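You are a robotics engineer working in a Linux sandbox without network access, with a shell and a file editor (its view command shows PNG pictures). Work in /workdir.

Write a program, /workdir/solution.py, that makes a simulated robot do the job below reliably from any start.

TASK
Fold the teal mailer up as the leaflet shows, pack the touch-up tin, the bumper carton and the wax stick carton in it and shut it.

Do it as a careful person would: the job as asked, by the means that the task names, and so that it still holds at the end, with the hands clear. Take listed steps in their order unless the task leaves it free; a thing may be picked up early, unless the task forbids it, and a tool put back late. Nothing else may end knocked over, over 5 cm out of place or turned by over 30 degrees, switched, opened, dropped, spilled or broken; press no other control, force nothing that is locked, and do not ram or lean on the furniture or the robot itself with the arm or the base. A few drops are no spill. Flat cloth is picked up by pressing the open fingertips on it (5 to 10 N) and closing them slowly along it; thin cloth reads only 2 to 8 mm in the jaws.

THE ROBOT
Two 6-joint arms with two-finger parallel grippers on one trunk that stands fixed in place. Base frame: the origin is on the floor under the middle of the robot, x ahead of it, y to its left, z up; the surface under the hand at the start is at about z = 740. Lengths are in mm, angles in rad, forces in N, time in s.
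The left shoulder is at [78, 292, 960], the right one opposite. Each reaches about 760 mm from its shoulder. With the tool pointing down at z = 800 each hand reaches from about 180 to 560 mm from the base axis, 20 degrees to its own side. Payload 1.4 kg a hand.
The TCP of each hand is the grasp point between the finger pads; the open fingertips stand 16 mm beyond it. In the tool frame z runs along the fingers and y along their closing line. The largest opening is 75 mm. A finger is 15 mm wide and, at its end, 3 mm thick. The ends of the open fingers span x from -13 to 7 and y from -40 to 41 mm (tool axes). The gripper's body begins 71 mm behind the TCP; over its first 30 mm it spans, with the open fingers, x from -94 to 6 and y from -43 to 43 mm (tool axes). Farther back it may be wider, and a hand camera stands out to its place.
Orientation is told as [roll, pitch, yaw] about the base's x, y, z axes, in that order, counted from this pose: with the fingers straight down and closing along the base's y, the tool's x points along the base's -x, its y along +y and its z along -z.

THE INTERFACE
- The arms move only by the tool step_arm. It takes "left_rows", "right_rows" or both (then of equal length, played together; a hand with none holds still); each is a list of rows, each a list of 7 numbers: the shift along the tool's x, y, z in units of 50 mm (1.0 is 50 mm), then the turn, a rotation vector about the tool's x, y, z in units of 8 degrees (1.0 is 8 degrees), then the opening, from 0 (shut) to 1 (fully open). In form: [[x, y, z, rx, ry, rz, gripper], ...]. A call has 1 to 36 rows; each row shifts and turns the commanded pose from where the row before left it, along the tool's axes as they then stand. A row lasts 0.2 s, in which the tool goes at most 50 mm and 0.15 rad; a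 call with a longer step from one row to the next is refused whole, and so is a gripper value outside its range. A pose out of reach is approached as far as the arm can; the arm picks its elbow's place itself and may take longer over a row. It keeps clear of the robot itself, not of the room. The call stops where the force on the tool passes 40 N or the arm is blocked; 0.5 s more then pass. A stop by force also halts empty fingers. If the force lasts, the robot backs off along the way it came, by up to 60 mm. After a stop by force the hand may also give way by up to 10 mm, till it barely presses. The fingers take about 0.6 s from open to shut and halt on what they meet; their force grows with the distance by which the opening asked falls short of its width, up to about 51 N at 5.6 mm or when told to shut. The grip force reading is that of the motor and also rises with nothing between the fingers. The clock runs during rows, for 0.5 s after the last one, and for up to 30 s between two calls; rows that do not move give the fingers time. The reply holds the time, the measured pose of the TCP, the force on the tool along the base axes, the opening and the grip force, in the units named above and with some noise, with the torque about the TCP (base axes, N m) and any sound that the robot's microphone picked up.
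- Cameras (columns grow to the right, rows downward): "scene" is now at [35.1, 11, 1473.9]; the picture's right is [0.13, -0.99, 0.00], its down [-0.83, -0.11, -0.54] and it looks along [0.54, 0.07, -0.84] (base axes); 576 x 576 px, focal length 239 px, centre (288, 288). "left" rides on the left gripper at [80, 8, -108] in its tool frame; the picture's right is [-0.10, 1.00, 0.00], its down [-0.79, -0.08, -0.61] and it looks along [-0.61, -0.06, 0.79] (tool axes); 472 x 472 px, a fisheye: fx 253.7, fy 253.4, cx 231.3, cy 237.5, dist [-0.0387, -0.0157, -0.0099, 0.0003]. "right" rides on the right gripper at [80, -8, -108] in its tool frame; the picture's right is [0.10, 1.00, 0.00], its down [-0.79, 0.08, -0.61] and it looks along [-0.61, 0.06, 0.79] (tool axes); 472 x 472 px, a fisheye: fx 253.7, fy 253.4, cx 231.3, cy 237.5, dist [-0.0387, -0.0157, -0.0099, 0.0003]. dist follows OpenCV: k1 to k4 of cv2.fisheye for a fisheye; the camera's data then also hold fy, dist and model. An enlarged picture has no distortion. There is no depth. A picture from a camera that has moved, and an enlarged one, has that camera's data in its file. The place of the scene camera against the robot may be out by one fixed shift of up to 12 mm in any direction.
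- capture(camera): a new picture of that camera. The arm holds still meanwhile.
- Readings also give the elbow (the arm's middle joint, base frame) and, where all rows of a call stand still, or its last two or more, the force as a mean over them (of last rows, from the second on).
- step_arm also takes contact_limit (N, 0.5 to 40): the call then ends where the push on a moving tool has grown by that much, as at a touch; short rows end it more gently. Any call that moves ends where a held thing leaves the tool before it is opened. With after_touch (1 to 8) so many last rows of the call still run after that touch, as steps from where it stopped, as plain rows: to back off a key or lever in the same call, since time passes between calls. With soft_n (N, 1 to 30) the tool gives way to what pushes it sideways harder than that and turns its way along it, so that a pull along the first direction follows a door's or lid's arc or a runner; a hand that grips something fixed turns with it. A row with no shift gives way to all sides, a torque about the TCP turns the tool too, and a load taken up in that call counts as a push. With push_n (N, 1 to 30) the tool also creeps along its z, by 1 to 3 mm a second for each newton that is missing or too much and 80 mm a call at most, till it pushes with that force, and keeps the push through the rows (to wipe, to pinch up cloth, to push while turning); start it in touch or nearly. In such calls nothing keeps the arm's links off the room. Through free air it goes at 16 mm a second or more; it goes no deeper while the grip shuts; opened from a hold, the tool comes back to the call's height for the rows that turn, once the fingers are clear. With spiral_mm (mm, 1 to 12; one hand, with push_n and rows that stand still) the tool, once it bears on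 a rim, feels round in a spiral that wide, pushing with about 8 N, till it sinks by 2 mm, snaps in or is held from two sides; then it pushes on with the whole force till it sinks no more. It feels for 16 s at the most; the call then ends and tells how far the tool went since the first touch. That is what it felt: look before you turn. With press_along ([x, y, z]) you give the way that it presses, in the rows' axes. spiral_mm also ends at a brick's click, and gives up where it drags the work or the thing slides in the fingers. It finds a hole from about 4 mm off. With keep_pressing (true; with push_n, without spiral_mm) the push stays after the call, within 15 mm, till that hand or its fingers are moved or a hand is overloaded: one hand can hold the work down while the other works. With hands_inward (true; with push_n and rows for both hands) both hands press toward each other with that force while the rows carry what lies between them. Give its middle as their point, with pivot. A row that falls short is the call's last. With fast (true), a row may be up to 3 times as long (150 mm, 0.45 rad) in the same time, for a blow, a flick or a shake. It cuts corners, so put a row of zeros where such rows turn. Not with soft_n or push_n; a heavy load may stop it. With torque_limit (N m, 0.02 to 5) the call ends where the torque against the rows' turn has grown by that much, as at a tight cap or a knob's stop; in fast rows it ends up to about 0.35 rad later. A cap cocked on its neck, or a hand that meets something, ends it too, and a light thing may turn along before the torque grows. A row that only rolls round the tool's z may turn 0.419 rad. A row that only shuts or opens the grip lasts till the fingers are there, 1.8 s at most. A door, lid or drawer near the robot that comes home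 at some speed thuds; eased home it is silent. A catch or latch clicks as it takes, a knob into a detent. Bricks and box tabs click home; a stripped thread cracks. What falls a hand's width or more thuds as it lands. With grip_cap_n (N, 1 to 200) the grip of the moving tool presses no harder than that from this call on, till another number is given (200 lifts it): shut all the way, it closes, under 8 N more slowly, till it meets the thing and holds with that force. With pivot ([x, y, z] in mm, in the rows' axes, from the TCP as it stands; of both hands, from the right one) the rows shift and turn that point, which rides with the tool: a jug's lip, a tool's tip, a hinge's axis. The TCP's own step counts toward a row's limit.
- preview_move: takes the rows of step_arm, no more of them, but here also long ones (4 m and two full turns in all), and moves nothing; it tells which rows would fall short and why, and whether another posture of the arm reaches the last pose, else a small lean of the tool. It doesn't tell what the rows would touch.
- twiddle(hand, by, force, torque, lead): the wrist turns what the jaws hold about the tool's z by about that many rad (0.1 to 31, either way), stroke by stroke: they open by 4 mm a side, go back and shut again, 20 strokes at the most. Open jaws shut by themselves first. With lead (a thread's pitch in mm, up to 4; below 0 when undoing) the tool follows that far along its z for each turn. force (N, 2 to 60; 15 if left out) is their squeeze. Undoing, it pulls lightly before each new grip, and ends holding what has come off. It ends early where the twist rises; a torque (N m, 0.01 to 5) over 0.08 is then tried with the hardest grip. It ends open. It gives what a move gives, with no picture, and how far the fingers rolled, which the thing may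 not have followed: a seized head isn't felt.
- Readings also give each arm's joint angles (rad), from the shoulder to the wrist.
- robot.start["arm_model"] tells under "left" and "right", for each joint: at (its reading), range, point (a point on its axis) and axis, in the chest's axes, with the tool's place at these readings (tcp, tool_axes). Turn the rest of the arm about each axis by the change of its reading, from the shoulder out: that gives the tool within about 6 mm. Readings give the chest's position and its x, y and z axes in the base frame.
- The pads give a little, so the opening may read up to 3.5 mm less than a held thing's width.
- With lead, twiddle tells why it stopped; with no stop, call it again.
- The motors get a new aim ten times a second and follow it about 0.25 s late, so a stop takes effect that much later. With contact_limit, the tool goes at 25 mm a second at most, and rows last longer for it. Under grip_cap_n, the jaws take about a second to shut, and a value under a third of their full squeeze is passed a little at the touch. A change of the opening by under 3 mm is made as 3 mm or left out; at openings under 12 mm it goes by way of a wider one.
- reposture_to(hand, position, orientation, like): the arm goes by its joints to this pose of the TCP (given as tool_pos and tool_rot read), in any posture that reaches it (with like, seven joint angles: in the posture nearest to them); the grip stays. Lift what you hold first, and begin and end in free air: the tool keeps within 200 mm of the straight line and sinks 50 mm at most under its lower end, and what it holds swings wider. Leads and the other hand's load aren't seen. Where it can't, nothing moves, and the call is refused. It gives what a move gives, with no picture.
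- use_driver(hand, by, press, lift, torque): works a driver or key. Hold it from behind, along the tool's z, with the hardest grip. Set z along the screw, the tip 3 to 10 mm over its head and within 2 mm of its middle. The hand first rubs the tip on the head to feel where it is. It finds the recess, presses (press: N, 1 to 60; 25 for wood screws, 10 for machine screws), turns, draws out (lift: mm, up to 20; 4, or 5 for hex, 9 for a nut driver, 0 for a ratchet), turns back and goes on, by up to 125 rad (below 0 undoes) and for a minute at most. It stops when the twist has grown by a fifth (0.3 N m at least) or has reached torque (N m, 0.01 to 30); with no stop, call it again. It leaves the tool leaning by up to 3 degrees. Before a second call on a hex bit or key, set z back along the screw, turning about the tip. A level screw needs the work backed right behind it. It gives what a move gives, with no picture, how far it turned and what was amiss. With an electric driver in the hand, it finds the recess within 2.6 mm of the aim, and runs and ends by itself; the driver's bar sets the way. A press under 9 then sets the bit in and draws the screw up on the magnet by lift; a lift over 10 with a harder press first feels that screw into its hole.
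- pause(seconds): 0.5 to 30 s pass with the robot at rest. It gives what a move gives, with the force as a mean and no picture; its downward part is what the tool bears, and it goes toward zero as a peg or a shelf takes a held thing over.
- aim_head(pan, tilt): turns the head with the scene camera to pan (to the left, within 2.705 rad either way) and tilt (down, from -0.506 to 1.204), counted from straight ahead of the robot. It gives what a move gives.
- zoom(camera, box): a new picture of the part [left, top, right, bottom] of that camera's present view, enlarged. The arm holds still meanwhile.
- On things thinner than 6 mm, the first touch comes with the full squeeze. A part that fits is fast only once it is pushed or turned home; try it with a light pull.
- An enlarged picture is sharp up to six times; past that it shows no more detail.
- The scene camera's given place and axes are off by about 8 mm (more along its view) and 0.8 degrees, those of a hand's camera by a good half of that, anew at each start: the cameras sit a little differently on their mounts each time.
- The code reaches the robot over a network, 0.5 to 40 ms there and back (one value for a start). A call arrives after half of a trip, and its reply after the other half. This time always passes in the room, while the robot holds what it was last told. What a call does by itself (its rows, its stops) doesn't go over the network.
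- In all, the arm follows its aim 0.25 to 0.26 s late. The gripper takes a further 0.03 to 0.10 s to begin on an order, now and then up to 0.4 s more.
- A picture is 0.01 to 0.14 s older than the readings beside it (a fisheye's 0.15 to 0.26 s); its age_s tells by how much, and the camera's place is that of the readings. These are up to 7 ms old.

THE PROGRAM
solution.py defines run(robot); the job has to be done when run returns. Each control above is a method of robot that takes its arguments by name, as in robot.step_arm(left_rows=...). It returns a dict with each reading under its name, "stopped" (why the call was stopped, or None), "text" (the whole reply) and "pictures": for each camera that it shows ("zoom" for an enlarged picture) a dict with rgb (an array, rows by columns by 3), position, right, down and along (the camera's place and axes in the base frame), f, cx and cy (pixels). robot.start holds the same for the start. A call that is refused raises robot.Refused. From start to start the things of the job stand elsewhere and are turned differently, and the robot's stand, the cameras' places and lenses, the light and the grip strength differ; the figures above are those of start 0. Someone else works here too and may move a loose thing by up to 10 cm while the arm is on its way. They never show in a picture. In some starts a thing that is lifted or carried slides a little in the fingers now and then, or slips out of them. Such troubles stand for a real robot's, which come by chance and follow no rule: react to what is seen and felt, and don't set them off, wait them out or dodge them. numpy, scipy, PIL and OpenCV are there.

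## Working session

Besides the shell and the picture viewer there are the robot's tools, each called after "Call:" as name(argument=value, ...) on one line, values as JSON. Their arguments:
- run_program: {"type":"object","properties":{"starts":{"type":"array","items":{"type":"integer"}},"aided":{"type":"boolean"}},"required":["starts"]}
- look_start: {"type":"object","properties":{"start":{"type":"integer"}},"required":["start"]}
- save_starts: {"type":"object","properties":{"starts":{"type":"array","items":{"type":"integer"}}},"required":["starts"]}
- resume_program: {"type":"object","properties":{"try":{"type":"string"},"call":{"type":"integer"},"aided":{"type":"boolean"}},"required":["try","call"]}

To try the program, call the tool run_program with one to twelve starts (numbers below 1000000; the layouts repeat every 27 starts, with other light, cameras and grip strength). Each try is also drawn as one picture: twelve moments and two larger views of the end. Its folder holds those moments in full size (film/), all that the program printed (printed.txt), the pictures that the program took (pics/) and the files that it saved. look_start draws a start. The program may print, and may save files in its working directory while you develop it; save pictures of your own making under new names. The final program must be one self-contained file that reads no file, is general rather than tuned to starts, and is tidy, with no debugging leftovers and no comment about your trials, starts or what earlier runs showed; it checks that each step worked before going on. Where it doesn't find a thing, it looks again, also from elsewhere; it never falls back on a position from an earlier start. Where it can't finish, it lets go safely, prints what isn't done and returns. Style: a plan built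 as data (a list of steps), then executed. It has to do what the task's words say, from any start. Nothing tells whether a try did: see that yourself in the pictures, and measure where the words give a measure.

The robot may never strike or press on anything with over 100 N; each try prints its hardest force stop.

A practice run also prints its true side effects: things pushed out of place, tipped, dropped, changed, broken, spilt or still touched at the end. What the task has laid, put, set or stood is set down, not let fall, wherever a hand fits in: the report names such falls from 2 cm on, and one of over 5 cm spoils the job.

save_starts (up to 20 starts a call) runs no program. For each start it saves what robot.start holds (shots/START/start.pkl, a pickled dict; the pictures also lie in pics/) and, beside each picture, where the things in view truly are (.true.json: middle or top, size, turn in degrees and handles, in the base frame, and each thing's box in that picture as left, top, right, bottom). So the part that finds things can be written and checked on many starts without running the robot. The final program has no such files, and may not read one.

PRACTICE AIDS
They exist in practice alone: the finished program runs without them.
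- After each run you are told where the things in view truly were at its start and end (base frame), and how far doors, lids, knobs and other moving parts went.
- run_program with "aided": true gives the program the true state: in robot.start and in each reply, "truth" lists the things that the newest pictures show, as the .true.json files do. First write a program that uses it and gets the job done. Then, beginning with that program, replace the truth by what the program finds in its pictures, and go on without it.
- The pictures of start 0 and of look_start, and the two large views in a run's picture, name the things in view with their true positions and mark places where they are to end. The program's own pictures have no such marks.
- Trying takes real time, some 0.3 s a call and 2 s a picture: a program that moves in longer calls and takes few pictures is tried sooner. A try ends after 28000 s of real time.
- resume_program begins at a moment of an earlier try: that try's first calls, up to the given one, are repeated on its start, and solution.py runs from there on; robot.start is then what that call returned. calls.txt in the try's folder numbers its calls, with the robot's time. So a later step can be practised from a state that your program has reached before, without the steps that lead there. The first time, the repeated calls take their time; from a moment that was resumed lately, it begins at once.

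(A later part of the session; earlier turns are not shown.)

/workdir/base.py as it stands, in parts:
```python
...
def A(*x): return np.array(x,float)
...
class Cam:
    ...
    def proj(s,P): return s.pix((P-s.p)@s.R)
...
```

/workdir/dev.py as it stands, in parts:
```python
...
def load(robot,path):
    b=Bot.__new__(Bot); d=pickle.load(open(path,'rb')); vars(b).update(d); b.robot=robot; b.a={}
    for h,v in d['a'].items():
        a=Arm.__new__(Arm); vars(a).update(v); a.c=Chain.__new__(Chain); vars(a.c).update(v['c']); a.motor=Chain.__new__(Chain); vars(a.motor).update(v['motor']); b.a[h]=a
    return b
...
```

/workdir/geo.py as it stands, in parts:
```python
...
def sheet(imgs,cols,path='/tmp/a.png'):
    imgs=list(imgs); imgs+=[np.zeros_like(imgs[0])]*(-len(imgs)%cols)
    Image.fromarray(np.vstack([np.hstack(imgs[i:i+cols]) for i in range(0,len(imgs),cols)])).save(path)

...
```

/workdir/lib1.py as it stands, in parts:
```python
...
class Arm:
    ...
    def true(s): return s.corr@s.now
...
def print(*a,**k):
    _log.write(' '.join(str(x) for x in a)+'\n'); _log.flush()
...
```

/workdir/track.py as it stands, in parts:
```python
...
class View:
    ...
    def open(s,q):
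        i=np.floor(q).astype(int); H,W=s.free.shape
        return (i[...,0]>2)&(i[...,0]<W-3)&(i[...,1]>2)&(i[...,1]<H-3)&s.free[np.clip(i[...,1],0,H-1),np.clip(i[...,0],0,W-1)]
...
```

```bash
cd /workdir; cat dev.py geo.py d16.py d17.py
```

```text
_log=open('log.txt','w'); _trace=[]
def log(*a): _log.write(' '.join(str(x) for x in a)+'\n'); _log.flush()
def planned(b): pass
def abbr(k): return ''.join(w[0] for w in k.split()) if ' ' in k else k
def truth_of(truth):
    P={t['name']:t for t in truth}; m=P.get('teal mailer')
    return m and flat(*m['centre'][:2],m['yaw']),{short(k):t['now'] for k,t in P.items() if 'now' in t}
def trace(b):
    r=b.r; odd=[k[:110]+':'+str(v)[:150] for k,v in r.items() if not(k.startswith(('left_','right_','chest','head','left joints','right joints','stop')) or k in('text','clock','pictures','truth'))]
    if r['stopped'] or odd: log('!!',b.n,(r['stopped'] or '').replace('; the commanded pose is now the measured one',''),*odd)
    M,Z=truth_of(b.truth); b.tang=dict(getattr(b,'tang',{}),**Z)
    if M is not None: b.tM=M
    _trace.append(dict(n=b.n,M=getattr(b,'tM',None),ang=dict(b.tang),q={h:(a.q,a.gap,a.c.bias,a.c.shift) for h,a in b.a.items()})); pickle.dump(_trace,open('trace.pkl','wb'))
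def tell(b,tag='',*hs):
    M,Z=truth_of(b.truth); m=[t for t in b.truth if t['name']=='teal mailer']
    o=f"m{[int(x) for x in m[0]['centre']]}{m[0]['yaw']:.0f}"+(f" tilt{m[0]['tilt']}" if m[0]['tilt'] else '') if m else ''
    last=getattr(b,'told',{}); b.told=dict(last,**Z)
    log(f'[{b.n}]',tag,o,*[f"{abbr(k)}={x:.0f}" for k,x in sorted(Z.items()) if abs(x-last.get(k,0))>=1],*[f"| {h[0]} {b.where(h)} e{b.miss(h)} g{b.a[h].gap:.0f}" for h in hs])
def overlay(v,G,ang,k=1):
    im=(255*(v.rgb/255)**.75).astype(np.uint8); im[~v.free]=im[~v.free]*.8; im=cv2.resize(im,None,fx=k,fy=k); i,P,q,n,b,X=v.rim(G,ang); d,ok=v.match(q,n,3)
    for p,g,o in zip(q,ok&(abs(d)<1.3),v.open(q)):
        if o: cv2.circle(im,tuple((p*k).astype(int)),1,(255,255,0) if g else (255,0,0),-1)
    return im
def sighted(b,h,v,r,old,tag):
    a=b.a[h]; im=overlay(v,r['G'],r['ang']); cv2.putText(im,f'{b.n} {h[0]} {tag}',(3,16),0,.55,(255,255,255),1); Image.fromarray(im).save(f'v{b.n:03d}.png')
    Z=truth_of(b.truth)[1]
    pickle.dump(dict(pic=v.cam.pic,pose=v.pose,free=v.free,M=b.M,G=r['G'],ang=r['ang'],tang=dict(getattr(b,'tang',{}),**Z),h=h),open(f'v{b.n:03d}.pkl','wb'))
    log(f'[{b.n}] see',h[0],tag,r['count'],round(r['share'],2),b.where(h)-old,*[f"{abbr(k)}:{b.ang[k]:.0f}/{x:.0f}" for k,x in Z.items() if abs(b.ang[k]-x)>2])
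def snap(b,P=(0,0,60),half=220):
    if not hasattr(b,'sc'): b.sc=b.picture('scene')
    c=Cam(b.sc); P=ap(b.M,P); u,v=c.proj(P); w=c.f[0]*half/norm(P-c.p); b.n+=1
    Image.fromarray(b.robot.zoom(camera='scene',box=[float(x) for x in(u-w,v-w,u+w,v+w)])['pictures']['zoom']['rgb']).save(f'v{b.n:03d}.png')
def save(b,name):
    d=dict(vars(b),robot=None,a={h:dict(vars(a),c=vars(a.c),motor=vars(a.motor)) for h,a in b.a.items()}); pickle.dump(d,open(name+'.ck','wb')); log('SAVED',name,b.n)
def load(robot,path):
    b=Bot.__new__(Bot); d=pickle.load(open(path,'rb')); vars(b).update(d); b.robot=robot; b.a={}
    for h,v in d['a'].items():
        a=Arm.__new__(Arm); vars(a).update(v); a.c=Chain.__new__(Chain); vars(a.c).update(v['c']); a.motor=Chain.__new__(Chain); vars(a.motor).update(v['motor']); b.a[h]=a
    return b
def run(robot):
    try: main(robot)
    except Trouble as e: log('TROUBLE',e)
def begin(robot):
    b=Bot(robot); M=truth_of(b.truth)[0]; b.place(M)
    for h in HANDS: b.calibrate(h,robot.start['pictures'][h])
    for h in HANDS: b.sight(h,'start',pic=robot.start['pictures'][h])
    return b
def tipview(b,h,half=35,P=None):
    a=b.a[h]; c=Cam(b.r.get('pictures',{}).get(h) or b.picture(h)); X=ap(inv(a.mount),a.tip) if P is None else ap(inv(a.now@a.mount)@b.M,P); u,v=c.pix(X); w=c.f[0]*half/norm(X); b.n+=1
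    r=b.robot.zoom(camera=h,box=[float(x) for x in(u-w,v-w,u+w,v+w)]); b.truth=r.get('truth',b.truth); im=(255*(r['pictures']['zoom']['rgb']/255)**.7).astype(np.uint8)
    cv2.putText(im,f'{b.n} {h[0]}',(3,24),0,.8,(255,255,255),2); Image.fromarray(im).save(f'v{b.n:03d}.png')
def st(b,h,tag):
    b.picture(h); Z=truth_of(b.truth)[1]; log(b.n,tag,[Z.get(h+' '+k) for k in('outer','top','inner','front ear','back ear')],Z.get('front'),Z.get('back'),b.where(h),b.a[h].gap,b.r[h+'_gripper_force'])
import os,sys
_cwd=os.getcwd(); os.chdir('/tmp')
for _f in 'base card track mount bot steps dev'.split(): exec(compile(open(f'/workdir/{_f}.py').read(),_f,'exec'))
os.chdir(_cwd); log=print
from scipy.spatial import ConvexHull
START=pickle.load(open('/workdir/shots/0/start.pkl','rb'))
def _grid():
    G={}
    for n,(p,o,d,P) in PANELS.items():
        P=np.array(P,np.float32); g=np.array([(u,v) for u in np.arange(P[:,0].min(),P[:,0].max(),5) for v in np.arange(P[:,1].min(),P[:,1].max(),5) if cv2.pointPolygonTest(P,(float(u),float(v)),False)>0]).reshape(-1,2)
        e=np.vstack([np.linspace(a,b,int(np.linalg.norm(a-b)/2)+2) for a,b in zip(P,np.roll(P,1,0))]); g=np.vstack([g,e]); G[n]=np.c_[g,np.zeros(len(g))]
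    return G
GRID=_grid()
def clearance(parts,M,ang,lim=8):
    X=fold(ang); o={}
    for k,V in parts.items():
        E=ConvexHull(V).equations; lo=V.min(0)-lim-2; hi=V.max(0)+lim+2
        if V[:,2].min()-740<lim and k[0]+k[-1]!='f0': o[k,'table']=V[:,2].min()-740
        for n,G in GRID.items():
            P=ap(M@X[n],G); P=P[((P>lo)&(P<hi)).all(1)]
            if len(P):
                d=(P@E[:,:3].T+E[:,3]).max(1).min()-MID
                if d<lim: o[k,n]=d
    return o
_bx=np.load('/workdir/balls.npy')
def balls(h,M,gap,P):
    C=[];R=[]; s=1 if h=='left' else -1
    for i,t in enumerate(_bx[:36].reshape(9,4)):
        if t[3]<0: continue
        for m in((1,-1) if i>=4 else (s,)): C.append(ap(M,(t[0],m*(t[1]+(gap/2 if i>=7 else 0)),t[2]))); R.append(t[3])
    for t in(0,.2,.4,.6): C.append(P[3]*(1-t)+P[2]*t); R.append(_bx[36] if t==0 else _bx[37])
    return np.array(C+[P[4],(P[4]+P[3])/2]),np.array(R+[_bx[38],_bx[39]])
def selfgap(B):
    o={}
    for h,(C,R) in B.items():
        dx=C[:,0]-168; dz=C[:,2]-860; o['body '+h[0]]=(np.where((dx>0)&(dz>0),np.hypot(dx,dz),np.maximum(dx,dz))-R).min()
    if len(B)==2:
        (C,R),(E,S)=B.values(); o['arms']=(np.linalg.norm(C[:,None]-E,axis=2)-R[:,None]-S).min()
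    return o
def faces(M,ang,hands):
    F=[]
    if M is not None:
        for n,X in fold(ang).items(): F.append((ap(M@X,np.c_[PANELS[n][3],np.zeros(len(PANELS[n][3]))]),(40,190,170),True))
    for h,parts in hands.items():
        for k,V in parts.items():
            for t in ConvexHull(V).simplices: F.append((V[t],(220,130,90) if h=='right' else (120,140,230),False))
    return F
def draw(F,c,az,el,half=220,S=400,text=''):
    w=-A(np.cos(az*D)*np.cos(el*D),np.sin(az*D)*np.cos(el*D),np.sin(el*D)); r=A(-np.sin(az*D),np.cos(az*D),0); R=np.array([r,np.cross(w,r),w])
    img=np.full((S,S,3),245,np.uint8); Z=np.full((S,S),1e9); yy,xx=np.mgrid[:S,:S]
    for V,col,edge in F:
        Q=(V-c)@R.T*S/2/half+A(S/2,S/2,0); n=np.cross(Q-Q.mean(0),np.roll(Q,1,0)-Q.mean(0)).sum(0); n/=np.linalg.norm(n)+1e-9
        m=np.zeros((S,S),np.uint8); pts=np.round(Q[:,:2]).astype(np.int32); cv2.fillPoly(m,[pts],1)
        if edge: cv2.polylines(m,[pts],True,2)
        i=np.nonzero(m); z=np.clip(Q[0,2]-((xx[i]-Q[0,0])*n[0]+(yy[i]-Q[0,1])*n[1])/(n[2]+1e-9),Q[:,2].min(),Q[:,2].max())-(m[i]==2)
        k=z<Z[i]; i=(i[0][k],i[1][k]); Z[i]=z[k]; img[i]=np.where((m[i]==2)[:,None],20,A(*col)*(.45+.55*abs(n@A(.35,.45,.82))))
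    cv2.putText(img,text,(3,14),0,.45,(0,0,0)); return img
def sheet(imgs,cols,path='/tmp/a.png'):
    imgs=list(imgs); imgs+=[np.zeros_like(imgs[0])]*(-len(imgs)%cols)
    Image.fromarray(np.vstack([np.hstack(imgs[i:i+cols]) for i in range(0,len(imgs),cols)])).save(path)

class Fake:
    """follows every command exactly"""
    start=START
    def step_arm(s,**k): return s.pause()
    def pause(s,**k): return {'stopped':None}
FRAMES=[]
def dry(fn,M=flat(375,0,-90),ang={},pre=None,every=2,lim=4,ok=()):
    global planned,tell,snap,save
    b=Bot(Fake()); b.place(M); b.ang.update(ang); worst={}; cnt=[0]
    def take(r):
        b.n+=1
        for a in b.a.values(): a.q=a.qd; a.gap=a.g*75
    def check(b):
        cnt[0]+=1
        if cnt[0]%every: return
        B={}
        for h,a in b.a.items():
            W,J,P=a.c.fk(a.qc); B[h]=balls(h,W,a.g*75,P); parts=armparts(h,a.c,a.qd,a.g*75)
            for (k,n),d in clearance(parts,b.M,b.ang,lim).items():
                if not(k[0]+k[-1]=='f0' and (n in ok or n.split(' ',1)[-1] in ok)): worst[h[0]+':'+k+'/'+abbr(n)]=min(d,worst.get(h[0]+':'+k+'/'+abbr(n),99))
            m=np.minimum(a.qd-a.c.lim[:,0],a.c.lim[:,1]-a.qd)/D
            if m.min()<5: k=f'{h[0]}:J{m.argmin()+1}'; worst[k]=min(m.min(),worst.get(k,99))
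            x=max(V[:,0].max() for V in parts.values())
            if x>600: worst[h[0]+':far']=max(x,worst.get(h[0]+':far',0))
        for k,d in selfgap(B).items():
            if d<35: worst[k]=min(d,worst.get(k,99))
    def shot(tag): FRAMES.append((tag,faces(b.M,b.ang,{h:{k:v for k,v in armparts(h,a.c,a.qd,a.g*75).items() if k!='upper'} for h,a in b.a.items()}),b.M))
    def tell_(b,tag='',*h):
        if worst: print(tag,*[f'{k}={d:.0f}' for k,d in worst.items()])
        worst.clear(); shot(str(tag))
    b.take=take; b.picture=lambda h:None; b.sight=lambda h,tag='',**k:tell_(b,'see '+tag); tell=tell_; snap=save=lambda *a,**k:None; planned=lambda b:None
    if pre: pre(b)
    planned=check; fn(b); tell_(b,'end'); return b
def show(idx=None,az=140,el=25,cols=4,half=230,S=380,c=(0,0,90)):
    fr=FRAMES if idx is None else [FRAMES[i] for i in idx]
    sheet([draw(F,ap(M,c),az,el,half,S,t) for t,F,M in fr],cols)
_B=Bot(Fake())
def posed(h,w,M):
    a=_B.a[h]; N,tip,_=w.of(h); q,e=a.c.ik(M@N,a.qd,tip); g=w.g*75; W,J,P=a.c.fk(q)
    return dict(h=h,q=q,e=e,parts=armparts(h,a.c,q,g),balls=balls(h,W,g,P),lim=(np.minimum(q-a.c.lim[:,0],a.c.lim[:,1]-q)/D).min())
def room(p,M,ang,skip=(),lim=40):
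    c=clearance(p['parts'],M,ang,lim); c={k:d for k,d in c.items() if not(k[0][0]+k[0][-1]=='f0' and (k[1] in skip or k[1].split(' ',1)[-1] in skip))}
    c['body','']=selfgap({p['h']:p['balls']})['body '+p['h'][0]]; k=min(c,key=c.get); return c[k],k[0]+'/'+abbr(k[1])
def apart(p,q): return selfgap({p['h']:p['balls'],q['h']:q['balls']})['arms']
def picture(ps,M,ang,tag=''): FRAMES.append((tag,faces(M,ang,{p['h']:{k:v for k,v in p['parts'].items() if k!='upper'} for p in ps}),M))
def plan(h,stages,M,grid,other=(),turn=32,own=(),top=1,cap=30):
    """stages: [(tag,ang,fn(R)->Way or list)], grid: [(cam,lean,to)] -> the chain of orientations with the most room"""
    Rs=[ori(*g) for g in grid]; Q=Rot.from_matrix(np.array(Rs)).as_quat(); dist=2*np.arccos(np.clip(np.abs(Q@Q.T),0,1))/D; S=[]; why=[]
    for tag,an,fn in stages:
        s=[];w=[]
        for R in Rs:
            p=posed(h,fn(R),M)
            if p['e']>1: s.append(-99); w.append('reach'); continue
            c=clearance(p['parts'],M,an,cap); c={k[0]+'/'+abbr(k[1]):(d*3+cap*.8 if k[1].split(' ',1)[-1] in own and k[0][0]+k[0][-1]=='f0' or k[1] in own and k[0][0]+k[0][-1]=='f0' else d*1.5 if k[0][0]+k[0][-1]=='f0' else d) for k,d in c.items()}
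            c['body']=selfgap({h:p['balls']})['body '+h[0]]; c['lim']=p['lim']*2; c['cap']=cap
            for o in other: c['arms']=min(apart(p,o)/1.5,c.get('arms',99))
            k=min(c,key=c.get); s.append(c[k]); w.append(k)
        S.append(s); why.append(w)
    S=np.array(S); cost=np.exp(-S/5); V=cost[0]; back=[]
    for c in cost[1:]:
        X=V[:,None]+np.where(dist>turn,1e9,dist*1e-4); back.append(X.argmin(0)); V=X.min(0)+c
    for j in np.argsort(V)[:top]:
        path=[j]
        for B in back[::-1]: path.insert(0,B[path[0]])
        print(*[f'{st[0]}:{grid[i]} {S[n,i]:.0f} {why[n][i]};' for n,(st,i) in enumerate(zip(stages,path))])
    return [grid[i] for i in path]
def grid(cams,leans,tos): return [(c,l,t) for c in cams for l in leans for t in(tos if l else tos[:1])]
def loaded(h,w,M):
    a=_B.a[h]; p=posed(h,w,M); N,tip,f=w.of(h); W,J,_=a.c.fk(p['q']); f=M[:3,:3]@f
    qc=p['q']+(J[:3].T@f+J[3:].T@np.cross(W[:3,:3]@tip,f))/1000/a.K; W,J,P=a.c.fk(qc); p['cmd']=balls(h,W,w.g*75,P); p['qc']=qc; p['lim']=min(p['lim'],(np.minimum(qc-a.c.lim[:,0],a.c.lim[:,1]-qc)/D).min()); return p
def apart2(p,q): return min(selfgap({p['h']:p[k],q['h']:q[l]})['arms'] for k,l in(('balls','balls'),('cmd','cmd'),('balls','cmd'),('cmd','balls')))
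import geo; from geo import *
exec(open('/workdir/plan.py').read(),vars(geo))
x1,x2=float(sys.argv[1]),float(sys.argv[2])
low=np.zeros((200,300),np.uint8); far=[]
def mark(V,c):
    cv2.fillConvexPoly(low,cv2.convexHull(np.c_[(750-V[:,1])/5,(950-V[:,0])/5].astype(np.int32)),c)
_cl=geo.clearance
def cl(parts,M,ang,lim=8):
    for V in parts.values():
        E=(V[:,None,None]*np.linspace(0,1,6)[:,None]+V[None,:,None]*np.linspace(1,0,6)[:,None]).reshape(-1,3); E=E[E[:,2]<772]
        if len(E): mark(E,255)
    for n,X in fold(ang).items(): far.append(ap(M@X,np.c_[PANELS[n][3],np.zeros(len(PANELS[n][3]))])[:,0].max())
    return {}
geo.clearance=cl
def lift(b,h,panels,edge,goal,*a):
    n=[0]; s=b.sight
    def sight(*x,**k):
        s(*x,**k); n[0]+=1
        if n[0]==2: b.ang[named(h,panels[-1])]=32
    b.sight=sight; _lift(b,h,panels,edge,goal,*a); b.sight=s
def fn(b):
    b.r=dict(b.r,left_gripper_force=0,right_gripper_force=0); geo.st=lambda *a:setattr(b,'clicks',2)
    for name,calls in geo.PLAN:
        print('==',name); far.clear()
        if name.startswith('drag'): b.M=flat(x1 if name=='drag1' else x2,0,-90); geo.park(b); continue
        for f,*a in calls: (lift if f is geo.lift else f)(b,*a)
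        print('card far',round(max(far)))
_lift=geo.lift
dry(fn,flat(x1,0,-90),pre=geo.park,every=3)
im=cv2.resize(cv2.cvtColor(low,cv2.COLOR_GRAY2RGB),None,fx=3,fy=3,interpolation=0)
for t in range(-700,1000,100): cv2.line(im,(int((750-t)*.6),0),(int((750-t)*.6),600),(255,0,0) if t else (0,255,0)); cv2.line(im,(0,int((950-t)*.6)),(900,int((950-t)*.6)),(255,0,0) if t!=400 else (0,255,0))
Image.fromarray(im).save('/tmp/a.png')
from geo import *
M=flat(400,0,-90)
BOX={'front':89,'back':88,**{f'{h} {k}':x for h in HANDS for k,x in(('front ear',90),('back ear',90),('outer',90),('top',81.5),('inner',98))}}
def r(u,v,c,l,g):
    p=posed('right',Way((u,v,8),ori(c,l,c+180),g/75),M); p['parts']={k:x for k,x in p['parts'].items()}
    cl={k:d for k,d in clearance(p['parts'],M,BOX,40).items() if k[1] not in('base','table')}; cl['body','']=selfgap({'right':p['balls']})['body r']; k=min(cl,key=cl.get)
    return f"{cl[k]:.0f}{k[0]}/{abbr(k[1])}" if p['e']<1 else 'x'
for l in(20,26,32):
    print('tin',l,[(c,r(50,14,c,l,62)) for c in(200,215,230,245,270,300,330)])
    print('wax',l,[(u,v,r(u,v,270,l,36)) for u in(50,56) for v in(4,10)],'bum',[(u,v,r(u,v,270,l,53)) for u in(5,40) for v in(4,10)])
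```

```bash
cd /workdir; cat an17.py mont.py; python3 - <<'E'
import json,glob
for s in range(27):
    T=json.load(open(f'shots/{s}/pics/000_scene.true.json'))
    T=T if isinstance(T,list) else T.get('things',T)
    print(s,*[f"{t['name'][:6]}:{[int(x) for x in t['centre'][:2]]},{t.get('yaw',0):.0f}" for t in T if 'now' not in t and 'centre' in t])
E
python3 mont.py /tmp/a.png 3 576 shots/0/pics/000_scene.png shots/6/pics/000_scene.png shots/11/pics/000_scene.png
```

```text
from geo import *
ims=[]
for s in range(27):
    pic=pickle.load(open(f'shots/{s}/start.pkl','rb'))['pictures']['scene']; c=Cam(pic); k=4
    x,y=np.meshgrid(np.arange(950,100,-k),np.arange(750,-750,-k),indexing='ij'); q=c.proj(np.stack([x,y,0*x+740.],-1)).astype(np.float32)
    im=cv2.remap(pic['rgb'],q[...,0]-.5,q[...,1]-.5,cv2.INTER_LINEAR); P=lambda x,y:(int((750-y)/k),int((950-x)/k))
    for X in(283,626): cv2.line(im,P(X,100),P(X,-100),(255,0,255),1)
    for Y in(400,-400): cv2.circle(im,P(480,Y),11,(0,0,255),1)
    cv2.putText(im,str(s),(3,20),0,.7,(255,0,0),2); ims.append(im)
sheet(ims,5)
import sys
from PIL import Image
def mont(files,out,cols=2,size=None):
    ims=[Image.open(f).convert("RGB") if isinstance(f,str) else f for f in files]
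    if size: ims=[i.resize((size,int(size*i.height/i.width)),Image.LANCZOS) for i in ims]
    w=max(i.width for i in ims);h=max(i.height for i in ims)
    rows=(len(ims)+cols-1)//cols
    M=Image.new("RGB",(w*cols,h*rows))
    for k,i in enumerate(ims): M.paste(i,((k%cols)*w,(k//cols)*h))
    M.save(out)
if __name__=="__main__":
    mont(sys.argv[4:],sys.argv[1],int(sys.argv[2]),int(sys.argv[3]) or None)
0 teal m:[440, 57],-71 touch-:[645, 437],155 bumper:[640, -152],142 wax st:[466, -243],179
1 teal m:[461, 11],-57 touch-:[534, 298],-71 bumper:[467, -381],167 wax st:[714, -113],85
2 teal m:[318, 161],-90 touch-:[542, 418],157 bumper:[520, -54],-152 wax st:[496, -177],99
3 teal m:[355, 83],-73 touch-:[559, 389],30 bumper:[418, -270],-79 wax st:[569, -295],-69
4 teal m:[356, 84],-74 touch-:[608, 343],3 bumper:[431, -290],-28 wax st:[545, -87],-155
5 teal m:[317, 143],-59 touch-:[342, 491],169 bumper:[548, 14],15 wax st:[410, -204],-118
6 teal m:[474, -93],34 touch-:[476, 261],165 bumper:[509, -363],-17 wax st:[647, -328],-174
7 teal m:[358, 160],-87 touch-:[506, 486],120 bumper:[511, -163],-87 wax st:[586, -21],-147
8 teal m:[523, 59],59 touch-:[547, 517],-33 bumper:[380, -231],-100 wax st:[605, -267],40
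9 teal m:[257, 43],-77 touch-:[395, 390],66 bumper:[407, -277],-168 wax st:[563, -113],-24
10 teal m:[319, 81],-74 touch-:[418, 450],75 bumper:[340, -258],-55 wax st:[598, -184],-23
11 teal m:[264, 10],-65 touch-:[365, 314],30 bumper:[282, -309],-162 wax st:[519, -268],126
12 teal m:[433, 77],-55 touch-:[694, 330],-61 bumper:[468, -335],161 wax st:[651, -54],-43
13 teal m:[371, 111],-67 touch-:[508, 403],65 bumper:[557, -189],-136 wax st:[659, -190],-174
14 teal m:[449, -102],-111 touch-:[422, 200],8 bumper:[680, -373],-11 wax st:[492, -407],117
15 teal m:[389, -37],-123 touch-:[487, 276],172 bumper:[357, -299],-69 wax st:[556, -313],72
16 teal m:[328, -144],-65 touch-:[466, 159],-12 bumper:[490, -431],-93 wax st:[641, -254],66
17 teal m:[399, -69],-78 touch-:[659, 185],-17 bumper:[330, -364],-5 wax st:[627, -228],156
18 teal m:[329, -120],-120 touch-:[567, 55],-89 bumper:[267, -418],179 wax st:[528, -467],-91
19 teal m:[380, -76],-77 touch-:[512, 192],-6 bumper:[563, -361],154 wax st:[676, -259],6
20 teal m:[279, -126],-65 touch-:[456, 215],-76 bumper:[485, -425],-151 wax st:[366, -481],103
21 teal m:[431, 47],-67 touch-:[493, 323],144 bumper:[600, -279],153 wax st:[647, -384],-83
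22 teal m:[393, -101],-78 touch-:[611, 172],-11 bumper:[514, -396],-78 wax st:[601, -294],129
23 teal m:[365, 33],-60 touch-:[550, 309],-63 bumper:[332, -443],75 wax st:[463, -291],-8
24 teal m:[254, 54],-100 touch-:[521, 254],54 bumper:[402, -210],1 wax st:[487, -387],-123
25 teal m:[361, -50],-59 touch-:[373, 447],52 bumper:[599, -245],46 wax st:[435, -354],150
26 teal m:[328, 41],-61 touch-:[552, 319],9 bumper:[270, -249],-1 wax st:[538, -117],-97
```

View /tmp/a.png

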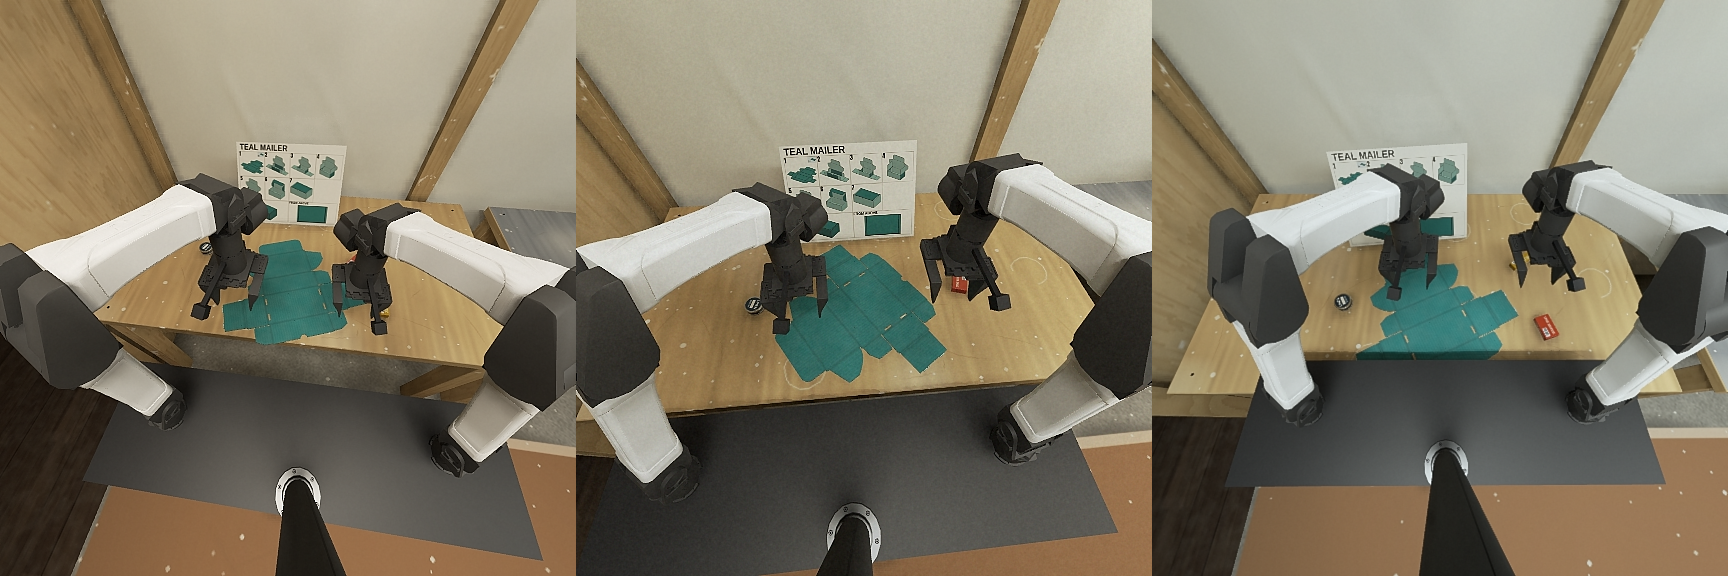

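```bash
cd /workdir; cat an18.py | head -30; cat > an19.py <<'E'
from geo import *
import json
ims=[]
for s in range(27):
    S=pickle.load(open(f'shots/{s}/start.pkl','rb'))
    for h in HANDS:
        Tr=json.load(open(f'shots/{s}/pics/000_{h}.true.json')); Tr=Tr if isinstance(Tr,list) else Tr['things']
        for t in Tr:
            if t['name'][:3] in('tou','bum','wax'):
                k=[k for k in t if 'box' in k][0]; l,u,r,d=t[k]; c=((l+r)/2,(u+d)/2); w=max(r-l,d-u)
                if w>38 and norm(A(*c)-236)<200: ims.append((t['name'][:3],cv2.resize(cv2.getRectSubPix(S['pictures'][h]['rgb'],(int(w*1.4),)*2,c),(130,130),interpolation=cv2.INTER_CUBIC)))
ims.sort(key=lambda x:x[0]); print(len(ims))
ims=[i for n,i in ims]
for s in(5,9,18):
    Z=pickle.load(open(f'runs/083_start{s}/survey.pkl','rb'))['zoom']; p=Z['pictures']['zoom']; c=Cam(p)
    for t in json.load(open(f'shots/{s}/pics/000_scene.true.json')):
        if t['name'][:3] in('tou','bum','wax'): ims.append(cv2.resize(cv2.getRectSubPix(p['rgb'],(60,60),tuple(map(float,c.proj(A(*t['centre']))))),(130,130),interpolation=cv2.INTER_CUBIC))
print(p['rgb'].shape,p['f']); sheet(ims,10)
E
python3 an19.py
```

```text
from geo import *
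import glob
d=pickle.load(open('runs/083_start9/survey.pkl','rb')); c=Cam(d['zoom']['pictures']['zoom'])
def ray(u,v): return c.R@A((u-c.c[0])/c.f[0],(v-c.c[1])/c.f[1],1)
def on(u,v,z=740): r=ray(u,v); return c.p+r*(z-c.p[2])/r[2]
a,b=on(196,218),on(360,238); print(a,b,norm(a-b))
e=(b-a)/norm(b-a); n=A(-e[1],e[0],0)
for u,v,p in((194,86,a),(387,107,b)):
    r=ray(u,v); t=((p-c.p)@e)/(r@e); q=c.p+r*t; print(q,q-p)
ims=[]
for f in sorted(glob.glob('runs/083*/survey.pkl')):
    d=pickle.load(open(f,'rb')); pic=d['zoom']['pictures']['zoom']; c=Cam(pic)
    for t in d['scene']['truth']:
        if t['name'][:3] in('tou','bum','wax'):
            u,v=c.proj(A(*t['centre'])).astype(int); ims.append(cv2.resize(pic['rgb'][v-32:v+32,max(u-32,0):u+32],(192,192),interpolation=cv2.INTER_CUBIC))
import json
n=0
for s in range(27):
    st=pickle.load(open(f'shots/{s}/start.pkl','rb'))
    for h in HANDS:
        t=json.load(open(f'shots/{s}/pics/000_{h}.true.json')); t=t if isinstance(t,list) else t['things']
        for x in t:
            if x['name'][:3] in('tou','bum','wax') and 'box' in x and x['box'][2]-x['box'][0]>34 and n<18:
                l,tp,r,bt=x['box']; u,v=(l+r)//2,(tp+bt)//2
                if 45<u<427 and 45<v<300: ims.append(cv2.resize(st['pictures'][h]['rgb'][v-45:v+45,u-45:u+45],(192,192),interpolation=cv2.INTER_CUBIC)); n+=1
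sheet(ims,9)Traceback (most recent call last):
  File "/workdir/an19.py", line 10, in <module>
    k=[k for k in t if 'box' in k][0]; l,u,r,d=t[k]; c=((l+r)/2,(u+d)/2); w=max(r-l,d-u)
      ~~~~~~~~~~~~~~~~~~~~~~~~~~~~^^^
IndexError: list index out of range
```

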